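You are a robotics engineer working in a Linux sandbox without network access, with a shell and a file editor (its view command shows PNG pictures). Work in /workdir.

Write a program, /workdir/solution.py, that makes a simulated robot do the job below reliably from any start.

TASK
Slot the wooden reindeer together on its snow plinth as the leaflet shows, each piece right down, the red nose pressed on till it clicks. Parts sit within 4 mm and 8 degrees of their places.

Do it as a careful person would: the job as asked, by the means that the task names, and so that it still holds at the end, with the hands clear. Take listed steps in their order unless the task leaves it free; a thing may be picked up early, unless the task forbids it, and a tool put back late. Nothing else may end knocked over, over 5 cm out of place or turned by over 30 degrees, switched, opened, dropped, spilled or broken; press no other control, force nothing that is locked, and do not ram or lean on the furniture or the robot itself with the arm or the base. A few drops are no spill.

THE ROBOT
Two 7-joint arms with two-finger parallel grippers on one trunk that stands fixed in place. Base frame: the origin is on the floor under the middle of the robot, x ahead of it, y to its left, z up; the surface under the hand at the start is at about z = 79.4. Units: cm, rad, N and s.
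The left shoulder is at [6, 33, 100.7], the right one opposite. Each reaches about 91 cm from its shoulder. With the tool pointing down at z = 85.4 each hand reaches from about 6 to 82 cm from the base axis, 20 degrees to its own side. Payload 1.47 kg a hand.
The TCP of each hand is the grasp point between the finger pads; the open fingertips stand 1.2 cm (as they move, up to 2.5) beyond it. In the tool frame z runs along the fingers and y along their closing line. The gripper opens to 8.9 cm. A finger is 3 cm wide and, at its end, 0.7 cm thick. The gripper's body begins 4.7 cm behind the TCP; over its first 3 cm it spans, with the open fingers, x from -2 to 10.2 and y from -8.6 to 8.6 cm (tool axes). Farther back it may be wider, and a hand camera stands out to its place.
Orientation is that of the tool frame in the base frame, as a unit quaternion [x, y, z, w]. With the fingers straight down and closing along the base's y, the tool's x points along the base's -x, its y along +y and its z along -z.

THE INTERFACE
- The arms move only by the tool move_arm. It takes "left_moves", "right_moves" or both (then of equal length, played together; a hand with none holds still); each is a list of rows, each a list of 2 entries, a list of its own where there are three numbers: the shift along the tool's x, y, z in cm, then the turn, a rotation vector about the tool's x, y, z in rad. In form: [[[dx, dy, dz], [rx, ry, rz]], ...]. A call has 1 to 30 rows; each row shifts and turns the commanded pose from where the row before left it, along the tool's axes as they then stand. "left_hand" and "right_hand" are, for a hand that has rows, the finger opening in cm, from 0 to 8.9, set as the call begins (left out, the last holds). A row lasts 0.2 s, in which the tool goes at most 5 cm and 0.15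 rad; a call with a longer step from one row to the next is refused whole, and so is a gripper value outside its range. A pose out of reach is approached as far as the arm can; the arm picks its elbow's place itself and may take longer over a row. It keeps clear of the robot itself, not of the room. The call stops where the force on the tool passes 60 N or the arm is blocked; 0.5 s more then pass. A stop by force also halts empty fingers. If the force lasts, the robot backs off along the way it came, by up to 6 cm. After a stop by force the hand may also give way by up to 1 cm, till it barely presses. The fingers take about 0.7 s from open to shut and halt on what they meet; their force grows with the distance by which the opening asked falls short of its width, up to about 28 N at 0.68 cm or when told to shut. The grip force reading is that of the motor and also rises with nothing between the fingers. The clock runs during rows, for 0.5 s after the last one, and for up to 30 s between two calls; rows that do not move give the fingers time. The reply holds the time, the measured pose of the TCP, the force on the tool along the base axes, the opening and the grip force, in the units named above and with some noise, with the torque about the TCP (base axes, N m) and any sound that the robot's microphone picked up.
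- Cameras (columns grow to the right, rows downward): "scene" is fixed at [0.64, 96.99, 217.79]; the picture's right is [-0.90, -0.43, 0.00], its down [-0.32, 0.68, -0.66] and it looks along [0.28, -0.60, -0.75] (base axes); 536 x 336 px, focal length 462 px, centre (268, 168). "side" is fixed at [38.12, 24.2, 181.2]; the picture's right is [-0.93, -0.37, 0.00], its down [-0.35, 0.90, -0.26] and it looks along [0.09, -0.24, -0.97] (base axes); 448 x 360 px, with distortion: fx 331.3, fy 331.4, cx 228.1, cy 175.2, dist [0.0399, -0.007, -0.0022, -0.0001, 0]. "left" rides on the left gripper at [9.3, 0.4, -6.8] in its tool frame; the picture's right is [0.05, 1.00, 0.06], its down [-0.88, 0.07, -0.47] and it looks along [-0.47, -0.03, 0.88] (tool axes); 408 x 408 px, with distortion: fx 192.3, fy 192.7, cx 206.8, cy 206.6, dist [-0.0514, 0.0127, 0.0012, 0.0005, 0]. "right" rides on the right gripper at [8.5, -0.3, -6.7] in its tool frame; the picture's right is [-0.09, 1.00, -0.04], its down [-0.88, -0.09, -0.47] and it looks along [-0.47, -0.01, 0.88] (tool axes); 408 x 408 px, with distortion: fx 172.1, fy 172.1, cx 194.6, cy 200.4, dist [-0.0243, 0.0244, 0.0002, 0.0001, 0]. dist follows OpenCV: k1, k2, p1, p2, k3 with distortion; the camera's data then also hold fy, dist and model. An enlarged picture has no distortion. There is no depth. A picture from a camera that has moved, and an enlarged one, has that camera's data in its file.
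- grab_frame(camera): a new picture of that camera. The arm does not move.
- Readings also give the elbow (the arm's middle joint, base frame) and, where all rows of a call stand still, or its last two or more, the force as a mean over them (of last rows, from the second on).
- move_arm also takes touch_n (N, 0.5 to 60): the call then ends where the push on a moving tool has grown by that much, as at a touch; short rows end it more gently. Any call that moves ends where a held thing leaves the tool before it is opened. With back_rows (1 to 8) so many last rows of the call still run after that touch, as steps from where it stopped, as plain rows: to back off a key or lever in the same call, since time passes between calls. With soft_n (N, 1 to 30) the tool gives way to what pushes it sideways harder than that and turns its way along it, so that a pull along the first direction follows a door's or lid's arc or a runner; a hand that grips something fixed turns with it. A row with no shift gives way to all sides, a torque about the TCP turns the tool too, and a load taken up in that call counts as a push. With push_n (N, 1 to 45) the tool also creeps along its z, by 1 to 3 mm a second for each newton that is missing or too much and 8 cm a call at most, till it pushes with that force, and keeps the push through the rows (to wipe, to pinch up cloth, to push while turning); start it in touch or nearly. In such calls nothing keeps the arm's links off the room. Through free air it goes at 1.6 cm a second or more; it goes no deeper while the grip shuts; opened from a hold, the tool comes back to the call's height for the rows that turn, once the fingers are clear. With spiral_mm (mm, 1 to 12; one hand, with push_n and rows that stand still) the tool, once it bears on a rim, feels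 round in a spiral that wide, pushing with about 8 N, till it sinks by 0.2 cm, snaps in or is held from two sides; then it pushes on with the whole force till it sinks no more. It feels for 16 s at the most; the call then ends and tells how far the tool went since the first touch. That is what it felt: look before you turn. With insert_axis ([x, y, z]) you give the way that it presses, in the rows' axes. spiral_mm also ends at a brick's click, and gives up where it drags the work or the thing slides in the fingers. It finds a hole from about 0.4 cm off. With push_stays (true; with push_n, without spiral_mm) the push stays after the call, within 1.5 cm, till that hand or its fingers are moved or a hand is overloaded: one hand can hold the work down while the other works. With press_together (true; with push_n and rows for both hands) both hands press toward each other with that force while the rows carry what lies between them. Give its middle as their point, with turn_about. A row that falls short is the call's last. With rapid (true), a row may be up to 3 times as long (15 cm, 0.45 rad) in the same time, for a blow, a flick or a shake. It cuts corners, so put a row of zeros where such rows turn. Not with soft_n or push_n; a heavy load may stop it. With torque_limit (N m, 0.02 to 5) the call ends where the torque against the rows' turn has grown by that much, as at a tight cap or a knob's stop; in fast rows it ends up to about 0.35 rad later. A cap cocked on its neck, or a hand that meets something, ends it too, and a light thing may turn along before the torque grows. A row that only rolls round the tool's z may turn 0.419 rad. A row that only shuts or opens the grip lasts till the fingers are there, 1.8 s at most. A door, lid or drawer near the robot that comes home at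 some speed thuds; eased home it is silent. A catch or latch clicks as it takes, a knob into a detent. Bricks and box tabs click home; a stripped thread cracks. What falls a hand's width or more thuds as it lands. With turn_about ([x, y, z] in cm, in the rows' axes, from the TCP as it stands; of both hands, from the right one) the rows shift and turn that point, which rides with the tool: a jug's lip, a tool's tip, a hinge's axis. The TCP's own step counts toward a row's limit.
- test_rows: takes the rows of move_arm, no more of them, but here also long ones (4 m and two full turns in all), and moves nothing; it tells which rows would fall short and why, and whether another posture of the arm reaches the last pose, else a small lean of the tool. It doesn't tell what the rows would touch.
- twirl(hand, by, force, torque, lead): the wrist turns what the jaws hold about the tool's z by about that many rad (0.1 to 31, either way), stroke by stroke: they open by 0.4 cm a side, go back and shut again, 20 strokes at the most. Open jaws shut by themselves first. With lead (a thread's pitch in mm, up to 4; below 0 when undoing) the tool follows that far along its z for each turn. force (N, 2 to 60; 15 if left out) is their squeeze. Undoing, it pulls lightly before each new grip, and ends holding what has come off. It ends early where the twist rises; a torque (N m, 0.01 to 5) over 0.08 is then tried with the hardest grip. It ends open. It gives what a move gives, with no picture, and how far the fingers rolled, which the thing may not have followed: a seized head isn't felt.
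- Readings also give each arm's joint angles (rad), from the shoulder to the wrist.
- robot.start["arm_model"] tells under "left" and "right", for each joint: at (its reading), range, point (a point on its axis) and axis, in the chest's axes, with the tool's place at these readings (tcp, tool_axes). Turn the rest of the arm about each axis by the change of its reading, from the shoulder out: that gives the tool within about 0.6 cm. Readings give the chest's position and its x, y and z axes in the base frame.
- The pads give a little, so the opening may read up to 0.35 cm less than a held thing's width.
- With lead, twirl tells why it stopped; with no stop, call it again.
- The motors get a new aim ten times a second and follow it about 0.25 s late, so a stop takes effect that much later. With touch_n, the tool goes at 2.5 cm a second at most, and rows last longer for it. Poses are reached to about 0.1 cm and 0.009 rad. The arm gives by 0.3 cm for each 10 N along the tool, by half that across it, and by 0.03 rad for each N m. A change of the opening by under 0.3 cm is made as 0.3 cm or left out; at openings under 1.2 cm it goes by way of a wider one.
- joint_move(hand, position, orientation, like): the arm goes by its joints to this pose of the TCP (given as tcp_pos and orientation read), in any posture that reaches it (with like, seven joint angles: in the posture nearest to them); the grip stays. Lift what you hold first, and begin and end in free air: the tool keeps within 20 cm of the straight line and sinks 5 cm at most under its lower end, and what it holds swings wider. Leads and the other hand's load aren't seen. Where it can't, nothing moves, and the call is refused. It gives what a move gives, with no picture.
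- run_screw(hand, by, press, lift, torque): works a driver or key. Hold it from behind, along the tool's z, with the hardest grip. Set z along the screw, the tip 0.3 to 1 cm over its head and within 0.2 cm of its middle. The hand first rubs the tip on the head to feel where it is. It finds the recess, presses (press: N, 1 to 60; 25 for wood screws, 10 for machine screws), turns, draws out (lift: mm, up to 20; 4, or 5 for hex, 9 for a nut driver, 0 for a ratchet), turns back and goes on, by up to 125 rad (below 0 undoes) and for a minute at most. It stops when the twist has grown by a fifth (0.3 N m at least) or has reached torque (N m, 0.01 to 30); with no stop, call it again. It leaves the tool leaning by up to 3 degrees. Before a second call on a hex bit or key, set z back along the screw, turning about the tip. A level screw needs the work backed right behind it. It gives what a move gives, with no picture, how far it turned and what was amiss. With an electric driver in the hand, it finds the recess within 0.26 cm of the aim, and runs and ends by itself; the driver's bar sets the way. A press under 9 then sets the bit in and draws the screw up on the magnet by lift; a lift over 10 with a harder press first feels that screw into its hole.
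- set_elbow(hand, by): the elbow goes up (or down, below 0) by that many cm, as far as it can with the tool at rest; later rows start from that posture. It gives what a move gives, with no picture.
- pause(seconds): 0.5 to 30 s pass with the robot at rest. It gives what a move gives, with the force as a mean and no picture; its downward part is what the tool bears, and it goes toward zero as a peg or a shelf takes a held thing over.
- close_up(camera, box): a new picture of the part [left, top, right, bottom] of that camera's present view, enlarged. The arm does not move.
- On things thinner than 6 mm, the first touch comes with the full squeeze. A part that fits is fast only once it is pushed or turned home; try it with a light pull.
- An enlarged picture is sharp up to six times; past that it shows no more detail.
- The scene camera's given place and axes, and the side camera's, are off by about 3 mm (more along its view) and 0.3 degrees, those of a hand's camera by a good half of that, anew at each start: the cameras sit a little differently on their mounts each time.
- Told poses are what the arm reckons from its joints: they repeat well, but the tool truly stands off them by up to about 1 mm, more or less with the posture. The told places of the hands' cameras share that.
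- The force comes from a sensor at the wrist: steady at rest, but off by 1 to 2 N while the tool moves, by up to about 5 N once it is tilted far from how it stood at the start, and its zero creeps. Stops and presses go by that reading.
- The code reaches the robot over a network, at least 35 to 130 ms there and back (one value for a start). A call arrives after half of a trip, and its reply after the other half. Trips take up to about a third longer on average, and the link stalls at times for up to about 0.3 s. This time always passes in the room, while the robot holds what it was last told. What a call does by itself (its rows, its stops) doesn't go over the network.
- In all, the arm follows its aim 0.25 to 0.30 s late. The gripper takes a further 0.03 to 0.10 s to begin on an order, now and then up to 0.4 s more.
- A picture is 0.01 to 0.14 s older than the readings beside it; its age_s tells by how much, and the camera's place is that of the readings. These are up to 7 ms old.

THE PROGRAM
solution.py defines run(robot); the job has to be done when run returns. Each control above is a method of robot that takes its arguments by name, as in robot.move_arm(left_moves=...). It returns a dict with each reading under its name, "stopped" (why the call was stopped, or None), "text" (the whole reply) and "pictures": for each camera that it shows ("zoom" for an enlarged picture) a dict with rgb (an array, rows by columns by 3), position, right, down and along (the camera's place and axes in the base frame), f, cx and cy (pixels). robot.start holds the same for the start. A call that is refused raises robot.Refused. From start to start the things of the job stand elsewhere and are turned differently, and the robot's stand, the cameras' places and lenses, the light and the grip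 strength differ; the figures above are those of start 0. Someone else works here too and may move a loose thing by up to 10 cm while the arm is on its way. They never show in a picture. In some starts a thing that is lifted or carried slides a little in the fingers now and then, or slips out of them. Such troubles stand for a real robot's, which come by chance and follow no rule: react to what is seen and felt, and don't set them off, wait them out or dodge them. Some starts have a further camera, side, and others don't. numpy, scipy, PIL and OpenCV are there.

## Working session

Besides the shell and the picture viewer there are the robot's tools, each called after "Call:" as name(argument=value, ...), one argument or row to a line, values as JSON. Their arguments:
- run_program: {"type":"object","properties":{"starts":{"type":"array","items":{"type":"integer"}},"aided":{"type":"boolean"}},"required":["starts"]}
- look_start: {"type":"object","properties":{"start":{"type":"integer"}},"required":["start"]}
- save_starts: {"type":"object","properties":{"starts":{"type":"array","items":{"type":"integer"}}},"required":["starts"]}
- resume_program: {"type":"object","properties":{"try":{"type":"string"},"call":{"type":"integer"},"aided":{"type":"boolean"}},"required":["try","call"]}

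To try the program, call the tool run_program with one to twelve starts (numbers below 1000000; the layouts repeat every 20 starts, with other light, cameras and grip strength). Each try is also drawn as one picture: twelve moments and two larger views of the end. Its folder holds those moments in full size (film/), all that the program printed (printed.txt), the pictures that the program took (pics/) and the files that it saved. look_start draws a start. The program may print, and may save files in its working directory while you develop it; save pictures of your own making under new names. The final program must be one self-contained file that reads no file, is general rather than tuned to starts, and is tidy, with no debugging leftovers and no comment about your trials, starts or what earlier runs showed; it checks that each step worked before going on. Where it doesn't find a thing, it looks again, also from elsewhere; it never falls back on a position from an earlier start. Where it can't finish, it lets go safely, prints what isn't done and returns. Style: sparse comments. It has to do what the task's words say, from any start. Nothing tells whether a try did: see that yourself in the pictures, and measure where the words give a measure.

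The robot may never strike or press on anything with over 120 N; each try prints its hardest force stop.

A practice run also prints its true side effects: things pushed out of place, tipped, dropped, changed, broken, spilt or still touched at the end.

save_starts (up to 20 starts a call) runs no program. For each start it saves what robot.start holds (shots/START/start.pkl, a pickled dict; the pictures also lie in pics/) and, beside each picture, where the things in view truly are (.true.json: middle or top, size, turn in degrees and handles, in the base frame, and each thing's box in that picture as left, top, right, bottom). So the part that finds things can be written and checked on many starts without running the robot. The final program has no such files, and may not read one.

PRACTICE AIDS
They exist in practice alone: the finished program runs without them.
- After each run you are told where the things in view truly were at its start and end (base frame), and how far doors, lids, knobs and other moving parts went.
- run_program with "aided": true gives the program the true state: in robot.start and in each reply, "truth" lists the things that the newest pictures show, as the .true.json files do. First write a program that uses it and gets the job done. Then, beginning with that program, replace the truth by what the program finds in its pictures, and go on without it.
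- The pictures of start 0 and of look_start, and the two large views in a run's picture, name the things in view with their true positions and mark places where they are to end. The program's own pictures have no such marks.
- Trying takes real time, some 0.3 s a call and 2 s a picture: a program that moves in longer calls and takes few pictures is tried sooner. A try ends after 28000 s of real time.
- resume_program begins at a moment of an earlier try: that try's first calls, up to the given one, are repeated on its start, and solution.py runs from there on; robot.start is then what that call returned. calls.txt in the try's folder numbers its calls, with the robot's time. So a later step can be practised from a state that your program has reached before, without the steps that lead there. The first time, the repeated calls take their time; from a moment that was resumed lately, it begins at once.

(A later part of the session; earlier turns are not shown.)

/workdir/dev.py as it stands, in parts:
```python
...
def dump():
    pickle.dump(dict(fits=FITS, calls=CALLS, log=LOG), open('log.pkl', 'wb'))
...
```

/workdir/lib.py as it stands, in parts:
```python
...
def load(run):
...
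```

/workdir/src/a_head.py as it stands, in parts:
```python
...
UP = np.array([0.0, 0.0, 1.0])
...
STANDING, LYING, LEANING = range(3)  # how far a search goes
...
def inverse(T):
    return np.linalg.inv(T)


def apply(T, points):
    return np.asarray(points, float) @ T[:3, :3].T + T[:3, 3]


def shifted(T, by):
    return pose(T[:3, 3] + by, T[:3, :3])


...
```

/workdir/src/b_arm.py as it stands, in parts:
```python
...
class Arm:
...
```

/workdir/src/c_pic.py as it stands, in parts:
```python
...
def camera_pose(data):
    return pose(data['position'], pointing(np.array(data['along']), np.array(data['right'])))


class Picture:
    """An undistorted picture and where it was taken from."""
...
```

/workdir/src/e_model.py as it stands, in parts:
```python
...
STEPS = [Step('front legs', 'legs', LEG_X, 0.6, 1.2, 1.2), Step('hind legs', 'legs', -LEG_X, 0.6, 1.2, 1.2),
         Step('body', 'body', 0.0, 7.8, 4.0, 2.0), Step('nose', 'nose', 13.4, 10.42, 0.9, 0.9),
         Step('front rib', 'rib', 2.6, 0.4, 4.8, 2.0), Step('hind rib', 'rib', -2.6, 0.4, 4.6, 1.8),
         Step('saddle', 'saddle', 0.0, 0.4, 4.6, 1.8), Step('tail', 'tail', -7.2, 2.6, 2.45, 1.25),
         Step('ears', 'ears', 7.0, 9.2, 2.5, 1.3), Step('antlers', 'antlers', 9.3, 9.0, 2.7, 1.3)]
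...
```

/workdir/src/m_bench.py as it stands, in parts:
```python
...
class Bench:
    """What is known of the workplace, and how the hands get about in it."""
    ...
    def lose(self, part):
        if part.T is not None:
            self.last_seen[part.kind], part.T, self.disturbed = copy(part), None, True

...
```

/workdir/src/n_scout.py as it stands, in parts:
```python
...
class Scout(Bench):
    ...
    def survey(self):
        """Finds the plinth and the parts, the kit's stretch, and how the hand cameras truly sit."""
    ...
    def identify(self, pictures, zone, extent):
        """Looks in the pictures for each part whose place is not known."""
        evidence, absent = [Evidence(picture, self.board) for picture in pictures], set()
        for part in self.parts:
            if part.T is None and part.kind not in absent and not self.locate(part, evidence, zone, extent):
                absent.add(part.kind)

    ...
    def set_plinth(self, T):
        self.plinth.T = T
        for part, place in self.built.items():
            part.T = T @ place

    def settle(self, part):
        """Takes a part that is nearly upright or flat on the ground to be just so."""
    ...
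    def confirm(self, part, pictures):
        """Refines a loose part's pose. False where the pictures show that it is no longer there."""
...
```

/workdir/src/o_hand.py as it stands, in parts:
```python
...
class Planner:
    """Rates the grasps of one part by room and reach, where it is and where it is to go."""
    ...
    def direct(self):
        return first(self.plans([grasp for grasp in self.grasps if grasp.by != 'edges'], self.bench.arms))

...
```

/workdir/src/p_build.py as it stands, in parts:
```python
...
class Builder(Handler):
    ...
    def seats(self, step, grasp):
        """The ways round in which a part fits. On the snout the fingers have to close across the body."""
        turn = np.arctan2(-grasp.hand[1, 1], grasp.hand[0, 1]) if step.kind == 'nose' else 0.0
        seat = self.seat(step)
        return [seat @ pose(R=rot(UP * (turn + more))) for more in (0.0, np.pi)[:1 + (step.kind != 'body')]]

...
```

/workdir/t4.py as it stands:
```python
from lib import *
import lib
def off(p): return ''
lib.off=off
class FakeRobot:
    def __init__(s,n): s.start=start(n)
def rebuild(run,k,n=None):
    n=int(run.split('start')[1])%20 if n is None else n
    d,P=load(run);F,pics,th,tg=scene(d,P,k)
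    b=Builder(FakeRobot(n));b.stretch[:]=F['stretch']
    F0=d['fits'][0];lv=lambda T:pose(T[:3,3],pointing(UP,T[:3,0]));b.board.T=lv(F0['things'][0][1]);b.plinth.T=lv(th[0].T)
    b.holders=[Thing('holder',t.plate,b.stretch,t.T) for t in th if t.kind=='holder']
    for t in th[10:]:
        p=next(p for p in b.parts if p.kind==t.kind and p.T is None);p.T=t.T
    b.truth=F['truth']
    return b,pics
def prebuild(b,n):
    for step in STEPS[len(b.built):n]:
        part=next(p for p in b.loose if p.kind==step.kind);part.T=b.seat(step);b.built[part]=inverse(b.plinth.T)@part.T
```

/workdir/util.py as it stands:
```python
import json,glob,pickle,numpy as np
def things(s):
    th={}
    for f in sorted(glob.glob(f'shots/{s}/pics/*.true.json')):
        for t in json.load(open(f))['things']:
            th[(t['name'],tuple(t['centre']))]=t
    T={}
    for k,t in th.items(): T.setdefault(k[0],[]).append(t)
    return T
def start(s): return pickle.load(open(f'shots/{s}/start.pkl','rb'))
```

```bash
cd /workdir && cat > t9.py <<'E'
from t4 import *
import json
from PIL import Image
def pic(run,n,arm):
    d=json.load(open(f'runs/{run}/pics/{n}.json'));d['rgb']=np.array(Image.open(f'runs/{run}/pics/{n}.png').convert('RGB'))
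    arm.T=camera_pose(d)@inverse(arm.mount);arm.width=8.88
    return Picture(d,arm)
lift=float(sys.argv[1])
b,_=rebuild('045_start209',102)
prebuild(b,8)
b.set_plinth(shifted(b.plinth.T,[2.4,-2.4,0]))
d,P=load('045_start209');F=d['fits'][102];n,T=F['pics'][0]
b.right.correction=inverse(P[n].told)@T
b.right.mount=inverse(P[n].hands[0][0])@P[n].told
pics=[pic('044_start209',n,b.right) for n in ('612_zoom','615_zoom','619_zoom')]
ears=next(p for p in b.parts if p.kind=='ears')
ears.T=shifted(ears.T,UP*lift)
b.lose(ears)
u, v = apply(inverse(b.board.T), b.last_seen['ears'].middle)[:2] / b.stretch[0]
for part in b.loose:
    if part.T is not None and not b.confirm(part, pics): b.lose(part)
t=time.time()
b.identify(pics,(u - 12, u + 12, v - 12, min(v + 12, 14)),LEANING)
print(time.time()-t)
E
for l in 2.5 4 6 9 12; do python3 t9.py $l > v/o$l.txt 2>&1 & done; wait; cat v/o*.txt | cut -c1-200; cat src/a_head.py
```

```text
start 1 0.11
body [(0.81, 0.95), (0.52, 0.14), (0.38, 0.17), (0.38, 0.24)] (array([-0.1 ,  0.05, -0.22]), -0.1) 0.7 1.2
legs [(0.97, 0.88), (0.94, 0.9), (0.53, 0.88), (0.48, 0.15)] (array([-0.08, -0.03, -0.16]), 0.3) 0.5 1.0
legs [(0.97, 0.88), (0.48, 0.15), (0.47, 0.12), (0.44, 0.12)] (array([-0.07,  0.09, -0.23]), -0.6) 0.5 0.9
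antlers [(0.71, 0.91), (0.54, 0.31), (0.47, 0.22), (0.44, 0.25)] (array([-0.09,  0.09, -0.17]), 0.1) 0.5 1.0
saddle [(0.76, 0.81), (0.64, 0.82), (0.32, 0.24), (0.3, 0.19)] (array([-0.04,  0.07, -0.26]), -0.0) 0.3 0.9
rib [(0.99, 0.18), (0.96, 0.88), (0.91, 0.89), (0.83, 0.19)] (array([-0.05,  0.06, -0.2 ]), -0.4) 0.3 0.8
rib [(0.99, 0.18), (0.83, 0.19), (0.81, 0.83), (0.78, 0.18)] (array([-0.03,  0.01, -0.2 ]), 0.2) 0.3 0.7
ears [(1.1, 0.87), (0.78, 0.77), (0.66, 0.55), (0.48, 0.39)] (array([-0.11,  0.11, -0.16]), -0.3) 0.3 0.8
tail [(0.67, 0.27), (0.67, 0.27), (0.66, 0.07), (0.66, 0.01)] (array([29.38, -6.02, -0.13]), 84.4) 0.3 0.7
start 3 0.1
body [(0.74, 0.96), (0.3, 0.2), (0.24, 0.26), (0.24, 0.31)] (array([0.08, 0.09, 0.01]), -0.1) 0.6 1.1
legs [(0.97, 0.84), (0.9, 0.93), (0.45, 0.09), (0.44, 0.12)] (array([0.05, 0.06, 0.08]), -0.1) 0.5 1.0
legs [(0.97, 0.84), (0.45, 0.09), (0.44, 0.12), (0.4, 0.84)] (array([0.04, 0.1 , 0.08]), -0.8) 0.5 1.0
antlers [(0.62, 0.88), (0.4, 0.17), (0.27, 0.18), (0.26, 0.21)] (array([ 0.1 ,  0.02, -0.08]), -0.2) 0.5 1.0
saddle [(0.84, 0.88), (0.68, 0.88), (0.21, 0.31), (0.16, 0.24)] (array([ 0.08,  0.07, -0.07]), -0.1) 0.3 0.8
rib [(1.16, 0.87), (1.14, 0.89), (0.88, 0.89), (0.88, 0.24)] (array([0.11, 0.06, 0.01]), -0.1) 0.3 0.9
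rib [(1.16, 0.87), (0.88, 0.24), (0.82, 0.24), (0.71, 0.87)] (array([0.12, 0.03, 0.01]), 0.5) 0.3 0.8
ears [(1.36, 0.91), (0.97, 0.91), (0.83, 0.76), (0.76, 0.49)] (array([ 0.09,  0.01, -0.09]), 0.3) 0.3 0.8
tail [(0.78, 0.28), (0.76, 0.24), (0.75, 0.31), (0.71, 0.27)] (array([29.73, -1.1 ,  0.09]), 84.2) 0.3 0.7
start 5 0.1
body [(0.63, 0.94), (0.24, 0.11), (0.23, 0.09), (0.23, 0.23)] (array([0.02, 0.09, 0.13]), 0.8) 0.7 1.2
legs [(1.01, 0.91), (0.98, 0.9), (0.83, 0.9), (0.37, 0.15)] (array([-0.03, -0.01,  0.1 ]), 0.1) 0.5 1.1
legs [(0.98, 0.9), (0.83, 0.9), (0.37, 0.15), (0.31, 0.14)] (array([0.06, 0.02, 0.11]), -0.3) 0.5 1.1
antlers [(0.75, 0.93), (0.28, 0.14), (0.21, 0.08), (0.2, 0.16)] (array([-0.03,  0.02,  0.11]), 0.2) 0.6 1.1
saddle [(0.91, 0.86), (0.75, 0.86), (0.31, 0.22), (0.31, 0.22)] (array([0.  , 0.02, 0.08]), 0.5) 0.4 0.9
rib [(1.16, 0.87), (1.15, 0.87), (0.97, 0.88), (0.87, 0.87)] (array([0.03, 0.02, 0.1 ]), -0.4) 0.3 0.9
rib [(1.16, 0.87), (1.15, 0.87), (0.43, 0.29), (0.41, 0.37)] (array([0.07, 0.05, 0.1 ]), -0.4) 0.3 0.9
ears [(0.57, 0.94), (0.32, 0.94), (0.26, 0.92), (0.2, 0.88)] (array([-0.04,  0.01,  0.02]), 0.5) 0.3 0.8
tail [(0.78, 0.03), (0.72, 0.08), (0.7, 0.04), (0.69, 0.09)] (array([ 17.  , -33.24,   0.11]), 39.9) 0.3 0.7
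start 6 0.1
body [(0.63, 0.85), (0.33, 0.23), (0.27, 0.13), (0.25, 0.2)] (array([-0.07,  0.06, -0.06]), 0.6) 0.7 1.3
legs [(1.02, 0.9), (1.0, 0.88), (0.5, 0.11), (0.38, 0.09)] (array([-0.04,  0.1 ,  0.02]), -0.7) 0.5 1.1
legs [(1.0, 0.88), (0.5, 0.11), (0.38, 0.09), (0.37, 0.52)] (array([-0.12,  0.08, -0.02]), 0.2) 0.5 1.1
antlers [(0.43, 0.27), (0.38, 0.21), (0.35, 0.2), (0.29, 0.37)] (array([  0.95, -30.87,  -0.11]), 45.3) 0.5 1.0
saddle [(0.9, 0.77), (0.82, 0.77), (0.35, 0.29), (0.3, 0.2)] (array([-0.06,  0.08, -0.06]), -0.6) 0.3 0.9
rib [(0.85, 0.84), (0.83, 0.84), (0.78, 0.84), (0.76, 0.85)] (array([-0.03,  0.06, -0.01]), -0.4) 0.3 0.9
rib [(0.85, 0.84), (0.83, 0.84), (0.67, 0.32), (0.52, 0.43)] (array([-0.07,  0.09,  0.03]), -0.2) 0.3 0.8
ears [(1.07, 0.8), (0.79, 0.81), (0.53, 0.36), (0.51, 0.29)] (array([-0.06,  0.02, -0.  ]), -0.4) 0.3 0.8
tail [(1.06, 0.81), (1.0, 0.82), (0.67, 0.03), (0.65, 0.06)] (array([-0.08,  0.02,  0.  ]), -0.0) 0.3 0.8
start 9 0.1
body [(0.64, 0.95), (0.37, 0.17), (0.35, 0.1), (0.33, 0.08)] (array([-0.08, -0.1 ,  0.07]), -0.3) 0.7 1.2
legs [(0.85, 0.76), (0.67, 0.71), (0.6, 0.7), (0.57, 0.1)] (array([-0.17, -0.13,  0.08]), 0.4) 0.5 1.1
legs [(0.67, 0.71), (0.6, 0.7), (0.57, 0.1), (0.53, 0.09)] (array([-0.09, -0.16,  0.  ]), -0.0) 0.5 1.1
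antlers [(0.71, 0.87), (0.37, 0.87), (0.34, 0.09), (0.34, 0.07)] (array([-0.08, -0.09,  0.13]), 0.3) 0.6 1.2
saddle [(1.3, 0.74), (1.14, 0.74), (0.61, 0.75), (0.59, 0.58)] (array([-0.1 , -0.17, -0.02]), -0.6) 0.4 0.9
rib [(0.77, 0.75), (0.72, 0.75), (0.58, 0.19), (0.55, 0.13)] (array([-0.17, -0.08,  0.01]), -0.2) 0.3 0.8
rib [(0.58, 0.19), (0.55, 0.13), (0.55, 0.12), (0.54, 0.07)] (array([  2.1 , -52.91,   0.12]), 4.8) 0.3 0.7
ears [(0.91, 0.91), (0.6, 0.88), (0.56, 0.71), (0.38, 0.34)] (array([-0.04, -0.07,  0.08]), 0.3) 0.3 0.7
tail [(0.85, 0.04), (0.75, 0.09), (0.72, 0.08), (0.71, 0.06)] (array([19.65, 36.92,  0.13]), -89.6) 0.3 0.8
start 12 0.1
body [(0.49, 0.91), (0.08, 0.36), (0.07, 0.2), (0.06, 0.44)] (array([-0.13,  0.13, -0.06]), 0.5) 0.7 1.1
legs [(1.07, 0.89), (0.9, 0.78), (0.45, 0.45), (0.4, 0.89)] (array([-0.07,  0.07, -0.15]), -0.3) 0.5 1.1
legs [(0.9, 0.78), (0.45, 0.45), (0.33, 0.8), (0.33, 0.11)] (array([-0.12,  0.05, -0.13]), -0.1) 0.5 1.1
antlers [(0.56, 0.88), (0.2, 0.16), (0.1, 0.45), (0.1, 0.45)] (array([-0.14,  0.07, -0.05]), 0.4) 0.5 0.9
saddle [(1.01, 0.88), (0.69, 0.88), (0.4, 0.17), (0.38, 0.19)] (array([-0.12, -0.01, -0.03]), -0.5) 0.3 0.9
rib [(0.95, 0.89), (0.9, 0.89), (0.85, 0.2), (0.83, 0.24)] (array([-0.13,  0.02, -0.08]), -0.2) 0.3 0.8
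rib [(0.85, 0.2), (0.83, 0.24), (0.82, 0.81), (0.79, 0.81)] (array([-0.15,  0.05, -0.07]), 0.7) 0.3 0.8
ears [(1.23, 0.84), (0.87, 0.56), (0.87, 0.84), (0.74, 0.78)] (array([-0.07,  0.02, -0.09]), -0.3) 0.3 0.8
tail [(1.02, 0.89), (0.98, 0.88), (0.71, 0.04), (0.68, 0.03)] (array([-0.14,  0.06,  0.  ]), 0.9) 0.3 0.8
start 14 0.1
body [(0.63, 0.93), (0.14, 0.25), (0.12, 0.38), (0.1, 0.58)] (array([0.04, 0.02, 0.13]), 0.5) 0.7 1.2
legs [(1.09, 0.92), (1.01, 0.94), (0.48, 0.94), (0.48, 0.3)] (array([ 0.04, -0.09,  0.06]), 0.2) 0.5 1.1
legs [(1.09, 0.92), (0.24, 0.77), (0.17, 0.09), (0.17, 0.19)] (array([-0.05, -0.02,  0.08]), 0.1) 0.5 1.0
antlers [(0.11, 0.43), (0.09, 0.26), (0.07, 0.12), (0.05, 0.31)] (array([-19.48,  17.47,   0.22]), 5.5) 0.6 0.9
saddle [(0.89, 0.87), (0.77, 0.86), (0.35, 0.31), (0.29, 0.46)] (array([ 0.02, -0.09,  0.14]), 0.3) 0.3 0.9
rib [(0.88, 0.91), (0.87, 0.93), (0.85, 0.93), (0.83, 0.91)] (array([ 0.05, -0.04,  0.12]), 0.4) 0.3 0.8
rib [(0.88, 0.91), (0.83, 0.91), (0.49, 0.13), (0.49, 0.18)] (array([ 0.02, -0.11,  0.14]), 0.1) 0.3 0.8
ears [(1.25, 0.9), (0.76, 0.66), (0.72, 0.9), (0.69, 0.66)] (array([-0.02,  0.01,  0.09]), 0.1) 0.3 0.8
tail [(0.65, 0.0), (0.65, 0.0), (0.65, 0.0), (0.65, 0.05)] (array([-4.28, 12.33,  0.21]), -20.0) 0.3 0.7
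start 17 0.1
body [(0.66, 0.89), (0.26, 0.24), (0.23, 0.32), (0.22, 0.12)] (array([0.01, 0.08, 0.01]), 0.3) 0.8 1.3
legs [(1.06, 0.72), (0.82, 0.79), (0.52, 0.78), (0.5, 0.73)] (array([ 0.21,  0.14, -0.18]), 0.3) 0.5 1.2
legs [(1.06, 0.72), (0.5, 0.73), (0.39, 0.22), (0.23, 0.11)] (array([-0.12,  0.12, -0.02]), 0.8) 0.6 1.2
antlers [(0.26, 0.14), (0.23, 0.13), (0.23, 0.19), (0.23, 0.28)] (array([-23.42,  -1.  ,  -0.01]), 30.4) 0.6 0.9
saddle [(0.82, 0.8), (0.7, 0.8), (0.37, 0.3), (0.27, 0.43)] (array([-0.08,  0.09, -0.04]), 0.2) 0.3 0.9
rib [(0.91, 0.88), (0.88, 0.87), (0.88, 0.87), (0.83, 0.89)] (array([ 0.03,  0.15, -0.04]), 0.7) 0.3 0.9
rib [(0.88, 0.87), (0.88, 0.87), (0.55, 0.09), (0.52, 0.15)] (array([-0.03,  0.15, -0.07]), 1.1) 0.3 0.8
ears [(1.22, 0.89), (0.8, 0.76), (0.77, 0.48), (0.34, 0.27)] (array([-0.04,  0.02,  0.03]), 0.3) 0.3 0.8
tail [(0.7, 0.0), (0.68, 0.0), (0.68, 0.0), (0.67, 0.05)] (array([-2.73, 14.16, -0.01]), -43.1) 0.3 0.8
100 21 missing [] 0.87 0.08 [('rib', 0.67, array([-26.7, -14. ,   2.9])), ('rib', 0.67, array([-26.7, -14. ,   2.9]))]
102 23 missing [] 0.84 0.09 []
104 20 missing [] 0.88 0.09 [('rib', 0.65, array([-23.9, -12.6,   2.9])), ('rib', 0.65, array([-23.9, -12.6,   2.9]))]
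106 21 missing [] 0.85 0.12 [('rib', 0.61, array([-23.2, -12.2,   2.8])), ('rib', 0.61, array([-23.2, -12.2,   2.8]))]
108 23 missing [] 0.88 0.1 [('rib', 0.68, array([-25.8, -13.5,   3.1])), ('rib', 0.68, array([-25.8, -13.5,   3.1])), ('tail', 0.69, array([-30.8,  -6.3,   2.8])), ('tail', 0.66, array([-30.8,  -6.3, 
110 23 missing [] 0.88 0.12 [('rib', 0.65, array([-24. , -12.7,   2.9])), ('rib', 0.65, array([-24. , -12.7,   2.9]))]
0 23 missing [] 0.79 0.09 [('rib', 0.66, array([-26.8, -14. ,   2.9])), ('rib', 0.66, array([-26.8, -14. ,   2.9]))]
12 26 missing [] 0.85 0.14 []
34 22 missing [] 0.85 0.09 [('rib', 0.64, array([-26. , -13.7,   2.9])), ('rib', 0.64, array([-26. , -13.7,   2.9]))]
confirm antlers  0.9317180616740088 [392, 485, 485] [ 0.067  0.025  0.028 -0.189 -0.023  0.376]
FOUND ears 0.9081632653061225 [ 28.329 -13.897   2.227] y [ 0.144 -0.99  -0.001] z [-0.702 -0.103  0.705] 
247.54777216911316
confirm antlers  0.9317180616740088 [392, 485, 485] [ 0.067  0.025  0.028 -0.189 -0.023  0.376]
FOUND ears 0.9081632653061225 [ 28.329 -13.897   2.227] y [ 0.144 -0.99  -0.001] z [-0.702 -0.103  0.705] 
254.73315834999084
101 24 missing [] 0.85 0.12 [('rib', 0.64, array([-24.8, -13. ,   2.8])), ('rib', 0.64, array([-24.8, -13. ,   2.8]))]
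103 21 missing [] 0.86 0.07 [('rib', 0.66, array([-24. , -12.7,   2.8])), ('rib', 0.66, array([-24. , -12.7,   2.8]))]
105 21 missing [] 0.85 0.11 [('rib', 0.66, array([-24.4, -12.8,   3. ])), ('rib', 0.66, array([-24.4, -12.8,   3. ]))]
107 22 missing [] 0.88 0.05 []
109 24 missing [] 0.85 0.12 [('tail', 0.62, array([-31.4,  -6.7,   2.9]))]
111 26 missing [] 0.79 0.1 []
1 24 missing [] 0.84 0.13 [('rib', 0.63, array([-24.7, -13. ,   2.8])), ('rib', 0.63, array([-24.7, -13. ,   2.8]))]
14 22 missing [] 0.89 0.11 [('rib', 0.67, array([-25.9, -13.6,   3. ])), ('rib', 0.67, array([-25.9, -13.6,   3. ]))]
confirm antlers  0.9317180616740088 [392, 485, 485] [ 0.067  0.025  0.028 -0.189 -0.023  0.376]
FOUND ears 0.9081632653061225 [ 28.329 -13.897   2.227] y [ 0.144 -0.99  -0.001] z [-0.702 -0.103  0.705] 
252.46556639671326
confirm antlers  0.9317180616740088 [392, 485, 485] [ 0.067  0.025  0.028 -0.189 -0.023  0.376]
FOUND ears 0.9081632653061225 [ 28.329 -13.897   2.227] y [ 0.144 -0.99  -0.001] z [-0.702 -0.103  0.705] 
249.97833776474
confirm antlers  0.9317180616740088 [392, 485, 485] [ 0.067  0.025  0.028 -0.189 -0.023  0.376]
FOUND ears 0.9081632653061225 [ 28.329 -13.897   2.227] y [ 0.144 -0.99  -0.001] z [-0.702 -0.103  0.705] 
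254.76650428771973
"""Slots the wooden reindeer together on its plinth, in the leaflet's order."""
import heapq
import re
from collections import namedtuple
from contextlib import suppress
from copy import copy
from itertools import compress, islice, product

import cv2
import numpy as np
from scipy.ndimage import gaussian_filter1d
from scipy.spatial.distance import cdist
from scipy.spatial.transform import Rotation

UP = np.array([0.0, 0.0, 1.0])
OPEN = 8.9
STILL = [[0.0, 0.0, 0.0], [0.0, 0.0, 0.0]]
CANT = 0.035  # how far the fingers may tilt a part that stands in its holder
SAG = 5.0  # how far a hand may sink in a move by the joints
STAND_OFF, TAKE_OVER = 14.0, 2.6  # distance and opening of a hand that is about to take a part from the other
NUDGES = [(0, 0), (0, 0), (0.06, 0), (-0.06, 0), (0, 0.018), (0, -0.018), (0.12, 0), (-0.12, 0)]  # aside, twist
STANDING, LYING, LEANING = range(3)  # how far a search goes
TRIES = 8


class Trouble(Exception):
    """A step could not be done."""


class Lost(Trouble):
    """A part is not where it was thought to be."""


class Gone(Trouble):
    """A part is nowhere to be found."""


# ---------------------------------------------------------------- poses

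def unit(v):
    v = np.asarray(v, float)
    return v / np.maximum(np.linalg.norm(v, axis=-1, keepdims=True), 1e-12)


def rot(vector):
    return cv2.Rodrigues(np.asarray(vector, float))[0]


def rotvec(R):
    return Rotation.from_matrix(R[:3, :3]).as_rotvec()


def pose(p=(0, 0, 0), R=None):
    T = np.eye(4)
    T[:3, 3] = p
    if R is not None:
        T[:3, :3] = R
    return T


def inverse(T):
    return np.linalg.inv(T)


def apply(T, points):
    return np.asarray(points, float) @ T[:3, :3].T + T[:3, 3]


def shifted(T, by):
    return pose(T[:3, 3] + by, T[:3, :3])


def raised(T, height):
    return shifted(T, UP * max(0.0, height - T[2, 3]))


def between(A, B, share):
    return pose(A[:3, 3] + share * (B[:3, 3] - A[:3, 3]), A[:3, :3] @ rot(share * rotvec(inverse(A) @ B)))


def apart(A, B):
    return np.linalg.norm(A[:3, 3] - B[:3, 3]), np.linalg.norm(rotvec(inverse(A) @ B))


def pointing(z, x_hint):
    z = unit(z)
    x = unit(x_hint - z * (x_hint @ z))
    return np.column_stack([x, np.cross(z, x), z])


def heading(angle):
    return np.array([np.cos(angle), np.sin(angle), 0.0])


def spiral(count):
    """Directions spread evenly all round."""
    z, angle = np.linspace(-1, 1, count + 2)[1:-1], np.arange(count) * 2.39996
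    return np.c_[np.sqrt(1 - z * z) * np.cos(angle), np.sqrt(1 - z * z) * np.sin(angle), z]
```

Call:
save_starts(
  starts=[209],
)

```text
shots/209: start.pkl, pics/000_scene.true.json, pics/000_right.true.json, pics/000_left.true.json, pics/000_side.true.json
```

```bash
cd /workdir && rm -f v/o*.txt; nproc; env | grep -i thread; ls runs/044_start209/pics | grep png | head -24 | tr '\n' ' '; head -60 runs/044_start209/calls.txt | awk '{printf "%s:%s ", $1,$4}'; grep -n "def start" -A5 util.py; awk '{d=$2-p; if (d>9) print $0, d; p=$2}' runs/044_start209/calls.txt
```

```text
2
000_left.png 000_right.png 000_scene.png 000_side.png 007_zoom.png 011_zoom.png 014_zoom.png 018_zoom.png 021_zoom.png 025_zoom.png 030_zoom.png 033_zoom.png 038_zoom.png 043_zoom.png 047_zoom.png 051_zoom.png 058_zoom.png 063_right.png 069_zoom.png 070_zoom.png 072_zoom.png 073_zoom.png 082_zoom.png 083_zoom.png 1:joint_move 2:joint_move 3:test_rows 4:move_arm 5:joint_move 6:close_up 7:test_rows 8:move_arm 9:close_up 10:test_rows 11:move_arm 12:close_up 13:test_rows 14:move_arm 15:close_up 16:test_rows 17:move_arm 18:close_up 19:joint_move 20:move_arm 21:close_up 22:test_rows 23:move_arm 24:joint_move 25:close_up 26:test_rows 27:move_arm 28:close_up 29:move_arm 30:joint_move 31:move_arm 32:close_up 33:move_arm 34:joint_move 35:move_arm 36:close_up 37:test_rows 38:move_arm 39:close_up 40:joint_move 41:move_arm 42:close_up 43:test_rows 44:move_arm 45:joint_move 46:move_arm 47:close_up 48:move_arm 49:move_arm 50:move_arm 51:grab_frame 52:move_arm 53:test_rows 54:move_arm 55:move_arm 56:close_up 57:close_up 58:move_arm 59:close_up 60:close_up 10:def start(s): return pickle.load(open(f'shots/{s}/start.pkl','rb'))
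43 93.3 s test_rows 27
122 230.8 s test_rows 22.9
159 317.9 s move_arm 21.4
165 346.7 s move_arm 19.9
171 376.8 s move_arm 21.3
177 411.0 s joint_move 26.1
188 447.0 s test_rows 25
432 820.7 s move_arm 10.1
437 841.8 s test_rows 13.6
443 859.8 s move_arm 13.8
449 876.9 s move_arm 14
476 926.7 s test_rows 23.8
570 1083.2 s test_rows 30.1
580 1118.4 s test_rows 30.1
592 1155.2 s test_rows 30.2
602 1189.2 s test_rows 30.1
612 1223.2 s test_rows 30.1
622 1257.1 s test_rows 30
632 1291.4 s test_rows 30.1
```

```bash
cd /workdir && cat > t11.py <<'E'
from t4 import *
import json, os
from PIL import Image
run='044_start209'
names=sorted(f[:-4] for f in os.listdir(f'runs/{run}/pics') if f.endswith('png') and not f.startswith('000'))
def pic(n,arm):
    d=json.load(open(f'runs/{run}/pics/{n}.json'));d['rgb']=np.array(Image.open(f'runs/{run}/pics/{n}.png').convert('RGB'))
    arm.T=camera_pose(d)@inverse(arm.mount);arm.width=8.88
    return Picture(d,arm)
it=iter(names)
Arm.look=lambda s,*a: pic(next(it),s)
Arm.jump=lambda s,*a: True
Bench.travel=lambda s,*a,**k: True
Bench.view_from=lambda s,*a,**k: True
b=Builder(FakeRobot(209))
t=time.time()
b.survey()
print(time.time()-t,[(p.kind,p.T is None) for p in b.parts])
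pickle.dump(dict(stretch=b.stretch,board=b.board.T,plinth=b.plinth.T,parts=[p.T for p in b.parts],holders=[h.T for h in b.holders],corr=[a.correction for a in b.arms]),open('v/s209.pkl','wb'))
prebuild(b,8)
b.set_plinth(shifted(b.plinth.T,[2.4,-2.4,0]))
pics=[pic(n,b.right) for n in ('612_zoom','615_zoom','619_zoom')]
ears=next(p for p in b.parts if p.kind=='ears')
ears.T=shifted(ears.T,UP*6)
b.lose(ears)
u, v = apply(inverse(b.board.T), b.last_seen['ears'].middle)[:2] / b.stretch[0]
for part in b.loose:
    if part.T is not None and not b.confirm(part, pics): b.lose(part)
t=time.time()
b.identify(pics,(u - 12, u + 12, v - 12, min(v + 12, 14)),LEANING)
print(time.time()-t)
b.settle(ears);step=STEPS[8]
pl=Planner(b,ears,lambda g:b.seats(step,g))
t=time.time();p=pl.direct();print(p,time.time()-t)
E
export OMP_NUM_THREADS=1 OPENBLAS_NUM_THREADS=1; python3 t11.py | cut -c1-250
```

```text
found legs 0.9387514723203769 [-31.814   3.59    5.902] y [-0.028  1.    -0.01 ] z [-0.005  0.01   1.   ] 
found legs 0.9635627530364372 [-22.149   5.405   5.934] y [-0.88   0.475 -0.005] z [-0.003  0.004  1.   ] 
found saddle 0.868421052631579 [-25.679 -12.807   3.189] y [ 0.017  1.    -0.001] z [-0.001  0.001  1.   ] 
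found rib 0.9220338983050848 [-20.181  -4.227   2.9  ] y [ 0.003  1.    -0.009] z [-0.007  0.009  1.   ] 
found rib 0.9159420289855073 [-32.494  -6.482   2.856] y [-0.142 -0.99   0.012] z [-0.007  0.013  1.   ] 
found body 0.9242209631728046 [26.898  5.843  5.783] y [-0.004  1.    -0.002] z [-0.001  0.002  1.   ] 
found antlers 0.8894984326018809 [26.544 -5.343  4.787] y [ 0.021  1.    -0.008] z [-0.001  0.008  1.   ] 
found nose 1.0 [ 12.006 -15.239   0.749] y [0. 1. 0.] z [0. 0. 1.] 
found ears 0.8777292576419214 [ 31.704 -13.742   1.687] y [-0.111  0.994 -0.004] z [-0.009  0.003  1.   ] 
found tail 0.9371428571428572 [ 18.05  -15.405   2.795] y [-0.002  1.     0.001] z [ 0.001 -0.001  1.   ] 
survey  [106.188 100.037] [('body', 0.94), ('legs', 0.94), ('legs', 0.97), ('antlers', 0.89), ('saddle', 0.87), ('rib', 0.91), ('rib', 0.91), ('ears', 0.87), ('tail', 0.95)] [array([-0.344,  0.029, -0.488]), array([ 0.04 , -0.026,  0.144])]
22.725749969482422 [('body', False), ('legs', False), ('legs', False), ('antlers', False), ('saddle', False), ('nose', False), ('rib', False), ('rib', False), ('ears', False), ('tail', False)]
confirm antlers  0.9347028613352898 [392, 487, 484] [-0.028  0.12   0.019 -0.156  0.058  0.175]
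FOUND ears 0.7840531561461794 [21.487  6.473  0.736] y [-0.001  0.774  0.633] z [ 0.069 -0.631  0.773] 
7.598241329193115
None 5.849778175354004
```

```bash
cd /workdir && grep -h "FOUND" runs/0[34]*/notes.txt | grep -v nose | sed -E 's/ y \[.*z \[[^]]*\]//; s/array//; s/ +/ /g' | sort -k4 -n | cut -c1-110 | head -24; grep -h "FOUND" runs/0[34]*/notes.txt | grep -vc nose;  grep -h " found " runs/04*/notes.txt | awk '{print $4}' | sort -n | head -20 | tr '\n' ' '; cat src/e_model.py | sed -n 1,257p
```

```text
 487.6 FOUND tail 0.7 [ 14.97 -12.47 2.24] ('true', ([ 0.38, 0.19, -0.17]), 0)
 557.1 FOUND legs 0.71 [ 27.67 -25.65 6.64] ('true', ([-28.47, -18.27, 0.32]), 0)
 764.4 FOUND legs 0.73 [ 27.44 -25.62 5.84] ('true', ([-28.41, -18.04, -0.48]), 0)
 473.6 FOUND legs 0.75 [ 28.91 -25.63 5.91] ('true', ([-28.62, -19.5 , -0.4 ]), 0)
 735.7 FOUND antlers 0.79 [25.96 -5.77 4.66] ('true', ([-0.12, -0.02, 0.15]), 5)
 851.5 FOUND antlers 0.82 [ -4.04 -12.68 4.64] ('true', ([-0.03, -0.12, 0.13]), 1)
1198.9 FOUND antlers 0.82 [ -4.23 -12.76 4.57] ('true', ([ 0.01, -0.03, 0.06]), 0)
 966.3 FOUND antlers 0.83 [ -4.05 -12.89 4.61] ('true', ([-0.03, -0.09, 0.1 ]), 0)
1083.5 FOUND antlers 0.83 [ -4.15 -12.88 4.6 ] ('true', ([-0.02, -0.09, 0.09]), 0)
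1422.9 FOUND antlers 0.83 [ -4.14 -12.95 4.6 ] ('true', ([ 0.01, -0.1 , 0.09]), 0)
1311.8 FOUND antlers 0.84 [ -4.14 -12.87 4.63] ('true', ([-0.01, -0.11, 0.12]), 0)
 203.8 FOUND legs 0.85 [10.23 -0.73 1.59] ('true', ([ 0.05, 0.02, -0.06]), 106)
 433.6 FOUND tail 0.85 [ 16.98 -14.65 2.57] ('true', ([0.01, 0.05, 0.13]), 0)
 587.0 FOUND antlers 0.85 [23.01 -5.31 3.89] ('true', ([ 0.11, -0.03, -0.05]), 57)
 552.0 FOUND saddle 0.87 [-44.02 -15.72 2.38] ('true', ([ 0.08, -0.16, 0.06]), 0)
 266.1 FOUND body 0.88 [ -3.78 -12.15 5.46] ('true', ([-0.05, 0.02, -0.09]), 0)
 498.6 FOUND rib 0.89 [-14.82 -7.49 0.88] ('true', ([-0.08, -0.02, 0.05]), 79)
 149.3 FOUND legs 0.9 [-31.28 5.69 5.68] ('true', ([ 0.02, 0.22, -0.02]), 0)
 377.3 FOUND rib 0.9 [-19.43 -6.59 2.82] ('true', ([-0.13, 0.01, -0.04]), 0)
 407.4 FOUND rib 0.9 [-17.19 -3.61 2.59] ('true', ([ 0. , -0.02, 0.12]), 0)
 485.5 FOUND tail 0.9 [ 17.68 -16.95 2.77] ('true', ([-0.12, 0.06, 0. ]), 0)
 397.9 FOUND rib 0.91 [-32.22 -6.36 2.87] ('true', ([0.02, 0.02, 0.08]), 0)
 224.4 FOUND body 0.92 [25.74 5.57 5.81] ('true', ([-0.09, -0.02, 0.13]), 0)
 225.3 FOUND legs 0.92 [ -3.89 -12.2 5.47] ('true', ([ 0.01, 0.02, -0.05]), 0)
48
found found found found found found found found found found found found found found found found 0.75 0.77 0.77 0.78 # The holders on the board: place in the board's axes and length.
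HOLDERS = [(-19, 5.5, 7.8), (-31, 5.5, 7.8), (22.25, 5.5, 17.9), (-19, -4, 6.0), (-31, -4, 6.0), (-25, -13.5, 6.8),
           (17, -14.5, 4.0), (31, -14.5, 4.4), (25, -5, 4.4)]
PEG, CLEARING = np.array([7.0, -13.5, 0.8]), np.array([-4.0, -12.5, 0.0])
HOLDER_WIDE, HOLDER_HIGH = 2.1, 1.2
BOARD = (-37.0, 39.0, -19.0, 10.0)
BOARD_THICK = 0.9
ZONES, MIDDLE_ZONE = [(-36, -14, -16, 9), (4, 37, -20, 8)], (-14, 14, -22, 8)
OUTER_ZONES = [(4, 37, 2, 22), (-36, 4, 2, 22), (30, 50, -24, 12), (-52, -30, -24, 12)]
SEARCH_ORDER = ['body', 'legs', 'legs', 'antlers', 'saddle', 'nose', 'rib', 'rib', 'ears', 'tail']

# The leaflet's steps: the part, its place on what bears it, and how far above that the two meet and their slots mesh.
Step = namedtuple('Step', 'name kind x z entry mesh')
STEPS = [Step('front legs', 'legs', LEG_X, 0.6, 1.2, 1.2), Step('hind legs', 'legs', -LEG_X, 0.6, 1.2, 1.2),
         Step('body', 'body', 0.0, 7.8, 4.0, 2.0), Step('nose', 'nose', 13.4, 10.42, 0.9, 0.9),
         Step('front rib', 'rib', 2.6, 0.4, 4.8, 2.0), Step('hind rib', 'rib', -2.6, 0.4, 4.6, 1.8),
         Step('saddle', 'saddle', 0.0, 0.4, 4.6, 1.8), Step('tail', 'tail', -7.2, 2.6, 2.45, 1.25),
         Step('ears', 'ears', 7.0, 9.2, 2.5, 1.3), Step('antlers', 'antlers', 9.3, 9.0, 2.7, 1.3)]


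def mirrored(half):
    return list(half) + [(-x, z) for x, z in reversed(half) if x > 0]


def rectangle(x, y, length, width):
    return [(x + a * length / 2, y + b * width / 2) for a, b in ((-1, -1), (1, -1), (1, 1), (-1, 1))]


class Plate:
    """Outlines (the first one anticlockwise, holes clockwise) drawn out along a third axis."""

    CELL = 0.02
    dark_cut, slack = 1, 1.0

    def __init__(self, loops, thick=THICK, lying=False, spacing=0.16):
        self.loops = [np.array(loop, float) for loop in loops]
        self.half = thick / 2
        self.frame = pose([0, 0, self.half]) if lying else pose(R=rot([np.pi / 2, 0, 0]))
        self.low = np.r_[self.loops[0].min(0), -self.half]
        self.high = np.r_[self.loops[0].max(0), self.half]
        points, tangents = [], []
        for loop in self.loops:
            for a, b in zip(loop, np.roll(loop, -1, 0)):
                n = max(1, int(round(np.linalg.norm(b - a) / spacing)))
                points.append(a + np.outer((np.arange(n) + 0.5) / n, b - a))
                tangents.append(np.tile(unit(b - a), (n, 1)))
        self.points, self.tangents = np.vstack(points), np.vstack(tangents)
        self.normals = self.tangents[:, ::-1] * [1, -1]
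        self.origin = self.low[:2] - 0.1
        self.mask = np.zeros(np.ceil((self.high[:2] + 0.1 - self.origin) / self.CELL).astype(int)[::-1], np.uint8)
        cv2.fillPoly(self.mask, [np.round((v - self.origin) / self.CELL).astype(np.int32) for v in self.loops], 1)
        depth = cv2.distanceTransform(self.mask, cv2.DIST_L2, 3)[7::15, 7::15] * self.CELL
        cells = np.argwhere(depth > 0)
        self.area = (cells[:, ::-1] * 15 + 7) * self.CELL + self.origin
        self.inner = self.area[depth[depth > 0] > 0.2]
        self.corners = self.on_faces(self.loops[0])
        self.surface = self.on_faces(np.vstack([self.loops[0], self.points[::2], self.inner[::5]]))

    def on_faces(self, flat):
        return np.vstack([np.c_[flat, np.full(len(flat), sign * self.half)] for sign in (-1, 1)])

    @staticmethod
    def shadows(corners):
        """Polygons that cover the plate in a picture, from its corners' pixels."""
        a, b = np.split(corners, 2)
        return [a, b, *np.stack([a, b, np.roll(b, 1, 0), np.roll(a, 1, 0)], 1)]

    def covers(self, points):
        cell = ((points[..., :2] - self.origin) / self.CELL + 0.5).astype(int)
        rows, columns = self.mask.shape
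        return self.mask[np.clip(cell[..., 1], 0, rows - 1), np.clip(cell[..., 0], 0, columns - 1)] > 0

    def hides(self, eye, points):
        """Which points the plate hides from the eye, all in the plate's axes."""
        way = unit(eye - points)
        near, far = box_span(points, way, self.low, self.high)
        near = np.maximum(near, 0.0)
        hit = far > near + 0.02
        steps = near[hit, None] + (far - near)[hit, None] * np.linspace(0.02, 0.98, 20)
        hit[hit] = self.covers(points[hit, None] + steps[..., None] * way[hit, None]).any(1)
        return hit

    def face_points(self, eye):
        flat = self.inner[::max(1, len(self.inner) // 150)]
        return np.c_[flat, np.full(len(flat), np.sign(eye[2]) * (self.half + 0.02))]

    def edges(self, eye):
        """Edge points facing the eye: place, tangent, outward way, whether the face (not the cut) lies inside."""
        cut = ((eye[:2] - self.points) * self.normals).sum(1) > 0
        found = []
        for sign in (-1, 1):
            face = sign * eye[2] > self.half + 0.05 * np.linalg.norm(eye - (self.low + self.high) / 2)
            keep = cut | face
            zero = np.zeros(keep.sum())
            out = np.c_[self.normals[keep], zero] if face else np.c_[zero, zero, zero + sign]
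            found.append((np.c_[self.points[keep], zero + sign * self.half], np.c_[self.tangents[keep], zero],
                          out, zero + face, np.c_[self.normals[keep], zero + sign]))
        loop = self.loops[0]
        before, after = unit(loop - np.roll(loop, 1, 0)), unit(np.roll(loop, -1, 0) - loop)
        shown = [((eye[:2] - loop) * t[:, ::-1] * [1, -1]).sum(1) > 0 for t in (before, after)]
        keep = (shown[0] != shown[1]) & (before[:, 0] * after[:, 1] > before[:, 1] * after[:, 0])
        zero = np.zeros(keep.sum())
        out = np.where(shown[0][:, None], before, -after)[keep]
        for level in (-0.5, 0.0, 0.5):
            found.append((np.c_[loop[keep], zero + level * self.half], np.c_[zero, zero, zero + 1],
                          np.c_[out, zero], zero, np.c_[unit(before - after)[keep], zero]))
        return [np.concatenate(column) for column in zip(*found)]


class Ball:
    """The nose, with the mouth of its hole at the origin. It answers the same questions as a plate."""

    dark_cut, slack = 0, 1.7
    frame = np.eye(4)
    centre = UP * NOSE_FLAT
    low, high = centre - NOSE_RADIUS, centre + NOSE_RADIUS

    def __init__(self):
        self.ways = spiral(80)
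        self.points = self.corners = self.surface = np.maximum(self.centre + NOSE_RADIUS * self.ways, [-9, -9, 0])

    @staticmethod
    def shadows(corners):
        return [cv2.convexHull(corners)]

    def hides(self, eye, points):
        way, towards = unit(eye - points), self.centre - points
        return ((towards * way).sum(1) > 0.12) & (np.linalg.norm(np.cross(towards, way), axis=1) < NOSE_RADIUS)

    def face_points(self, eye):
        facing = self.ways @ unit(eye - self.centre)
        return self.surface[(facing > 0.4) & (facing < 0.85) & (self.surface[:, 2] > 0.1)]

    def edges(self, eye):
        sight = unit(eye - self.centre)
        angles = np.linspace(0, 2 * np.pi, 48, endpoint=False)
        out = np.c_[np.cos(angles), np.sin(angles)] @ pointing(sight, np.cross(sight, [1.0, 0.1, 0.0]))[:, :2].T
        out = out[out[:, 2] * NOSE_RADIUS > 0.05 - NOSE_FLAT]
        return [self.centre + NOSE_RADIUS * out, np.cross(sight, out), out, np.ones(len(out)), out]


def box_span(points, way, low, high):
    way = np.where(np.abs(way) < 1e-9, 1e-9, way)
    a, b = (low - points) / way, (high - points) / way
    return np.minimum(a, b).max(-1), np.maximum(a, b).min(-1)


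def holder(length):
    loops = [rectangle(0, 0, length, HOLDER_WIDE), rectangle(0, 0, length - 1.3, 0.8)[::-1]]
    plate = Plate(loops, HOLDER_HIGH, True, 0.3)
    plate.dark_cut = 0
    return plate


def make_plates():
    plates = {name: Plate([mirrored(half)]) for name, half in HALF_OUTLINES.items()}
    plates['body'], plates['nose'] = Plate([BODY_OUTLINE]), Ball()
    angles = np.linspace(0, 2 * np.pi, 96, endpoint=False)
    holes = [rectangle(a * LEG_X, b * HOLE_Y, 0.8, 1.5)[::-1] for a in (-1, 1) for b in (-1, 1)]
    plates['plinth'] = Plate([np.c_[10.8 * np.cos(angles), 6 * np.sin(angles)]] + holes, PLINTH_HIGH, True)
    corners = [(BOARD[i], BOARD[j]) for i, j in ((0, 2), (1, 2), (1, 3), (0, 3))]
    plates['board'] = Plate([corners], BOARD_THICK, True, 0.3)
    plates['board'].frame = pose(-UP * BOARD_THICK / 2)
    return plates


class Thing:
    """A plate at a pose. `stretch` (level, upright) is shared by the whole kit."""

    def __init__(self, kind, plate, stretch, T=None):
        self.kind, self.plate, self.stretch, self.T = kind, plate, stretch, T

    @property
    def scale(self):
        return self.stretch[[0, 0, 1]]

    @property
    def shaping(self):
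        return np.diag(np.r_[self.scale, 1]) @ self.plate.frame

    @property
    def A(self):
        return self.T @ self.shaping

    def at(self, points):
        return apply(self.T, np.asarray(points, float) * self.scale)

    @property
    def middle(self):
        return apply(self.A, (self.plate.low + self.plate.high) / 2)

    def outline(self):
        return apply(self.A, self.plate.corners)

    def cloud(self):
        return apply(self.A, self.plate.surface)

    def overlap(self, other):
        """The share of this plate that lies within another."""
        points = apply(inverse(other.A) @ self.A, np.pad(self.plate.inner, ((0, 0), (0, 1))))
        return np.mean(other.plate.covers(points) & (np.abs(points[:, 2]) < other.plate.half))

    def hides(self, eye, points):
        back = inverse(self.A)
        return self.plate.hides(apply(back, eye), apply(back, points))


def fingertip(opening):
    """How far the fingertips stand beyond the TCP."""
    return np.interp(opening, [0, 2.5, 4.5, 6.5, 8.9], [2.5, 2.5, 2.35, 2.0, 1.2])


def hand_boxes(opening):
    """The hand as boxes (low corner, high corner) in the tool's axes."""
    w, tip = opening / 2, fingertip(opening)
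    boxes = [((-2.4, -5.3, -8), (2.4, 5.3, -4.5)), ((-3.9, -5.5, -30), (3.9, 5.5, -8)),
             ((-5.0, -2.0, -11), (0, 2.0, -6.0)), ((3, -0.9, -12), (8, 0.9, -7.8)),
             ((7.2, -2.0, -10.8), (11.8, 2.0, -5.6))]
    finger = [(1.35, 0.7, 0, 4.0), (1.55, 0.7, 0.2, 4.0), (0.95, 1.25, 0.9, 4.0), (1.6, 1.7, 3.9, 7.5),
              (1.0, 2.9, 4.7, 7.5), (1.0, 4.1, 5.6, 8.0), (1.0, min(5.4, 8.6 - w), 6.5, 9.5)]
    for half, thick, start, end in finger:
        boxes += [((-half, w, tip - end), (half, w + thick, tip - start)),
                  ((-half, -w - thick, tip - end), (half, -w, tip - start))]
    return np.array(boxes)


def hand_points(opening, across=2):
    shares = np.stack(np.meshgrid(np.linspace(0, 1, across), [0, 0.5, 1], [0, 0.35, 0.7, 1]), -1).reshape(-1, 1, 3)
    boxes = hand_boxes(opening)
    return (boxes[:, 0] + shares * (boxes[:, 1] - boxes[:, 0])).reshape(-1, 3)


def hand_hides(T, opening, eye, points):
    points = apply(inverse(T), points)
    way = apply(inverse(T), eye) - points
    length = np.linalg.norm(way, axis=1)
    boxes = hand_boxes(opening)[:, :, None]
    near, far = box_span(points, way / length[:, None], boxes[:, 0] - [0.15, 0.03, 0.15],
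                         boxes[:, 1] + [0.15, 0.03, 0.15])
    return ((far > np.maximum(near, 0)) & (far < length - 3)).any(0)


def hand_clearance(T, opening, points):
    points = apply(inverse(T), points)
    points = points[(np.abs(points - [3, 0, -12]) < [11, 11, 17]).all(1)]
    if not len(points):
        return 2.0
    boxes = hand_boxes(opening)[:, :, None]
    gap = np.maximum(boxes[:, 0] - points, points - boxes[:, 1])
    return min(2.0, (np.linalg.norm(np.maximum(gap, 0), axis=2) + np.minimum(gap.max(2), 0)).min())


def hand_lowest(T, opening):
    boxes = hand_boxes(opening)
    return T[2, 3] + (boxes * T[2, :3]).min(1).sum(1).min()
```

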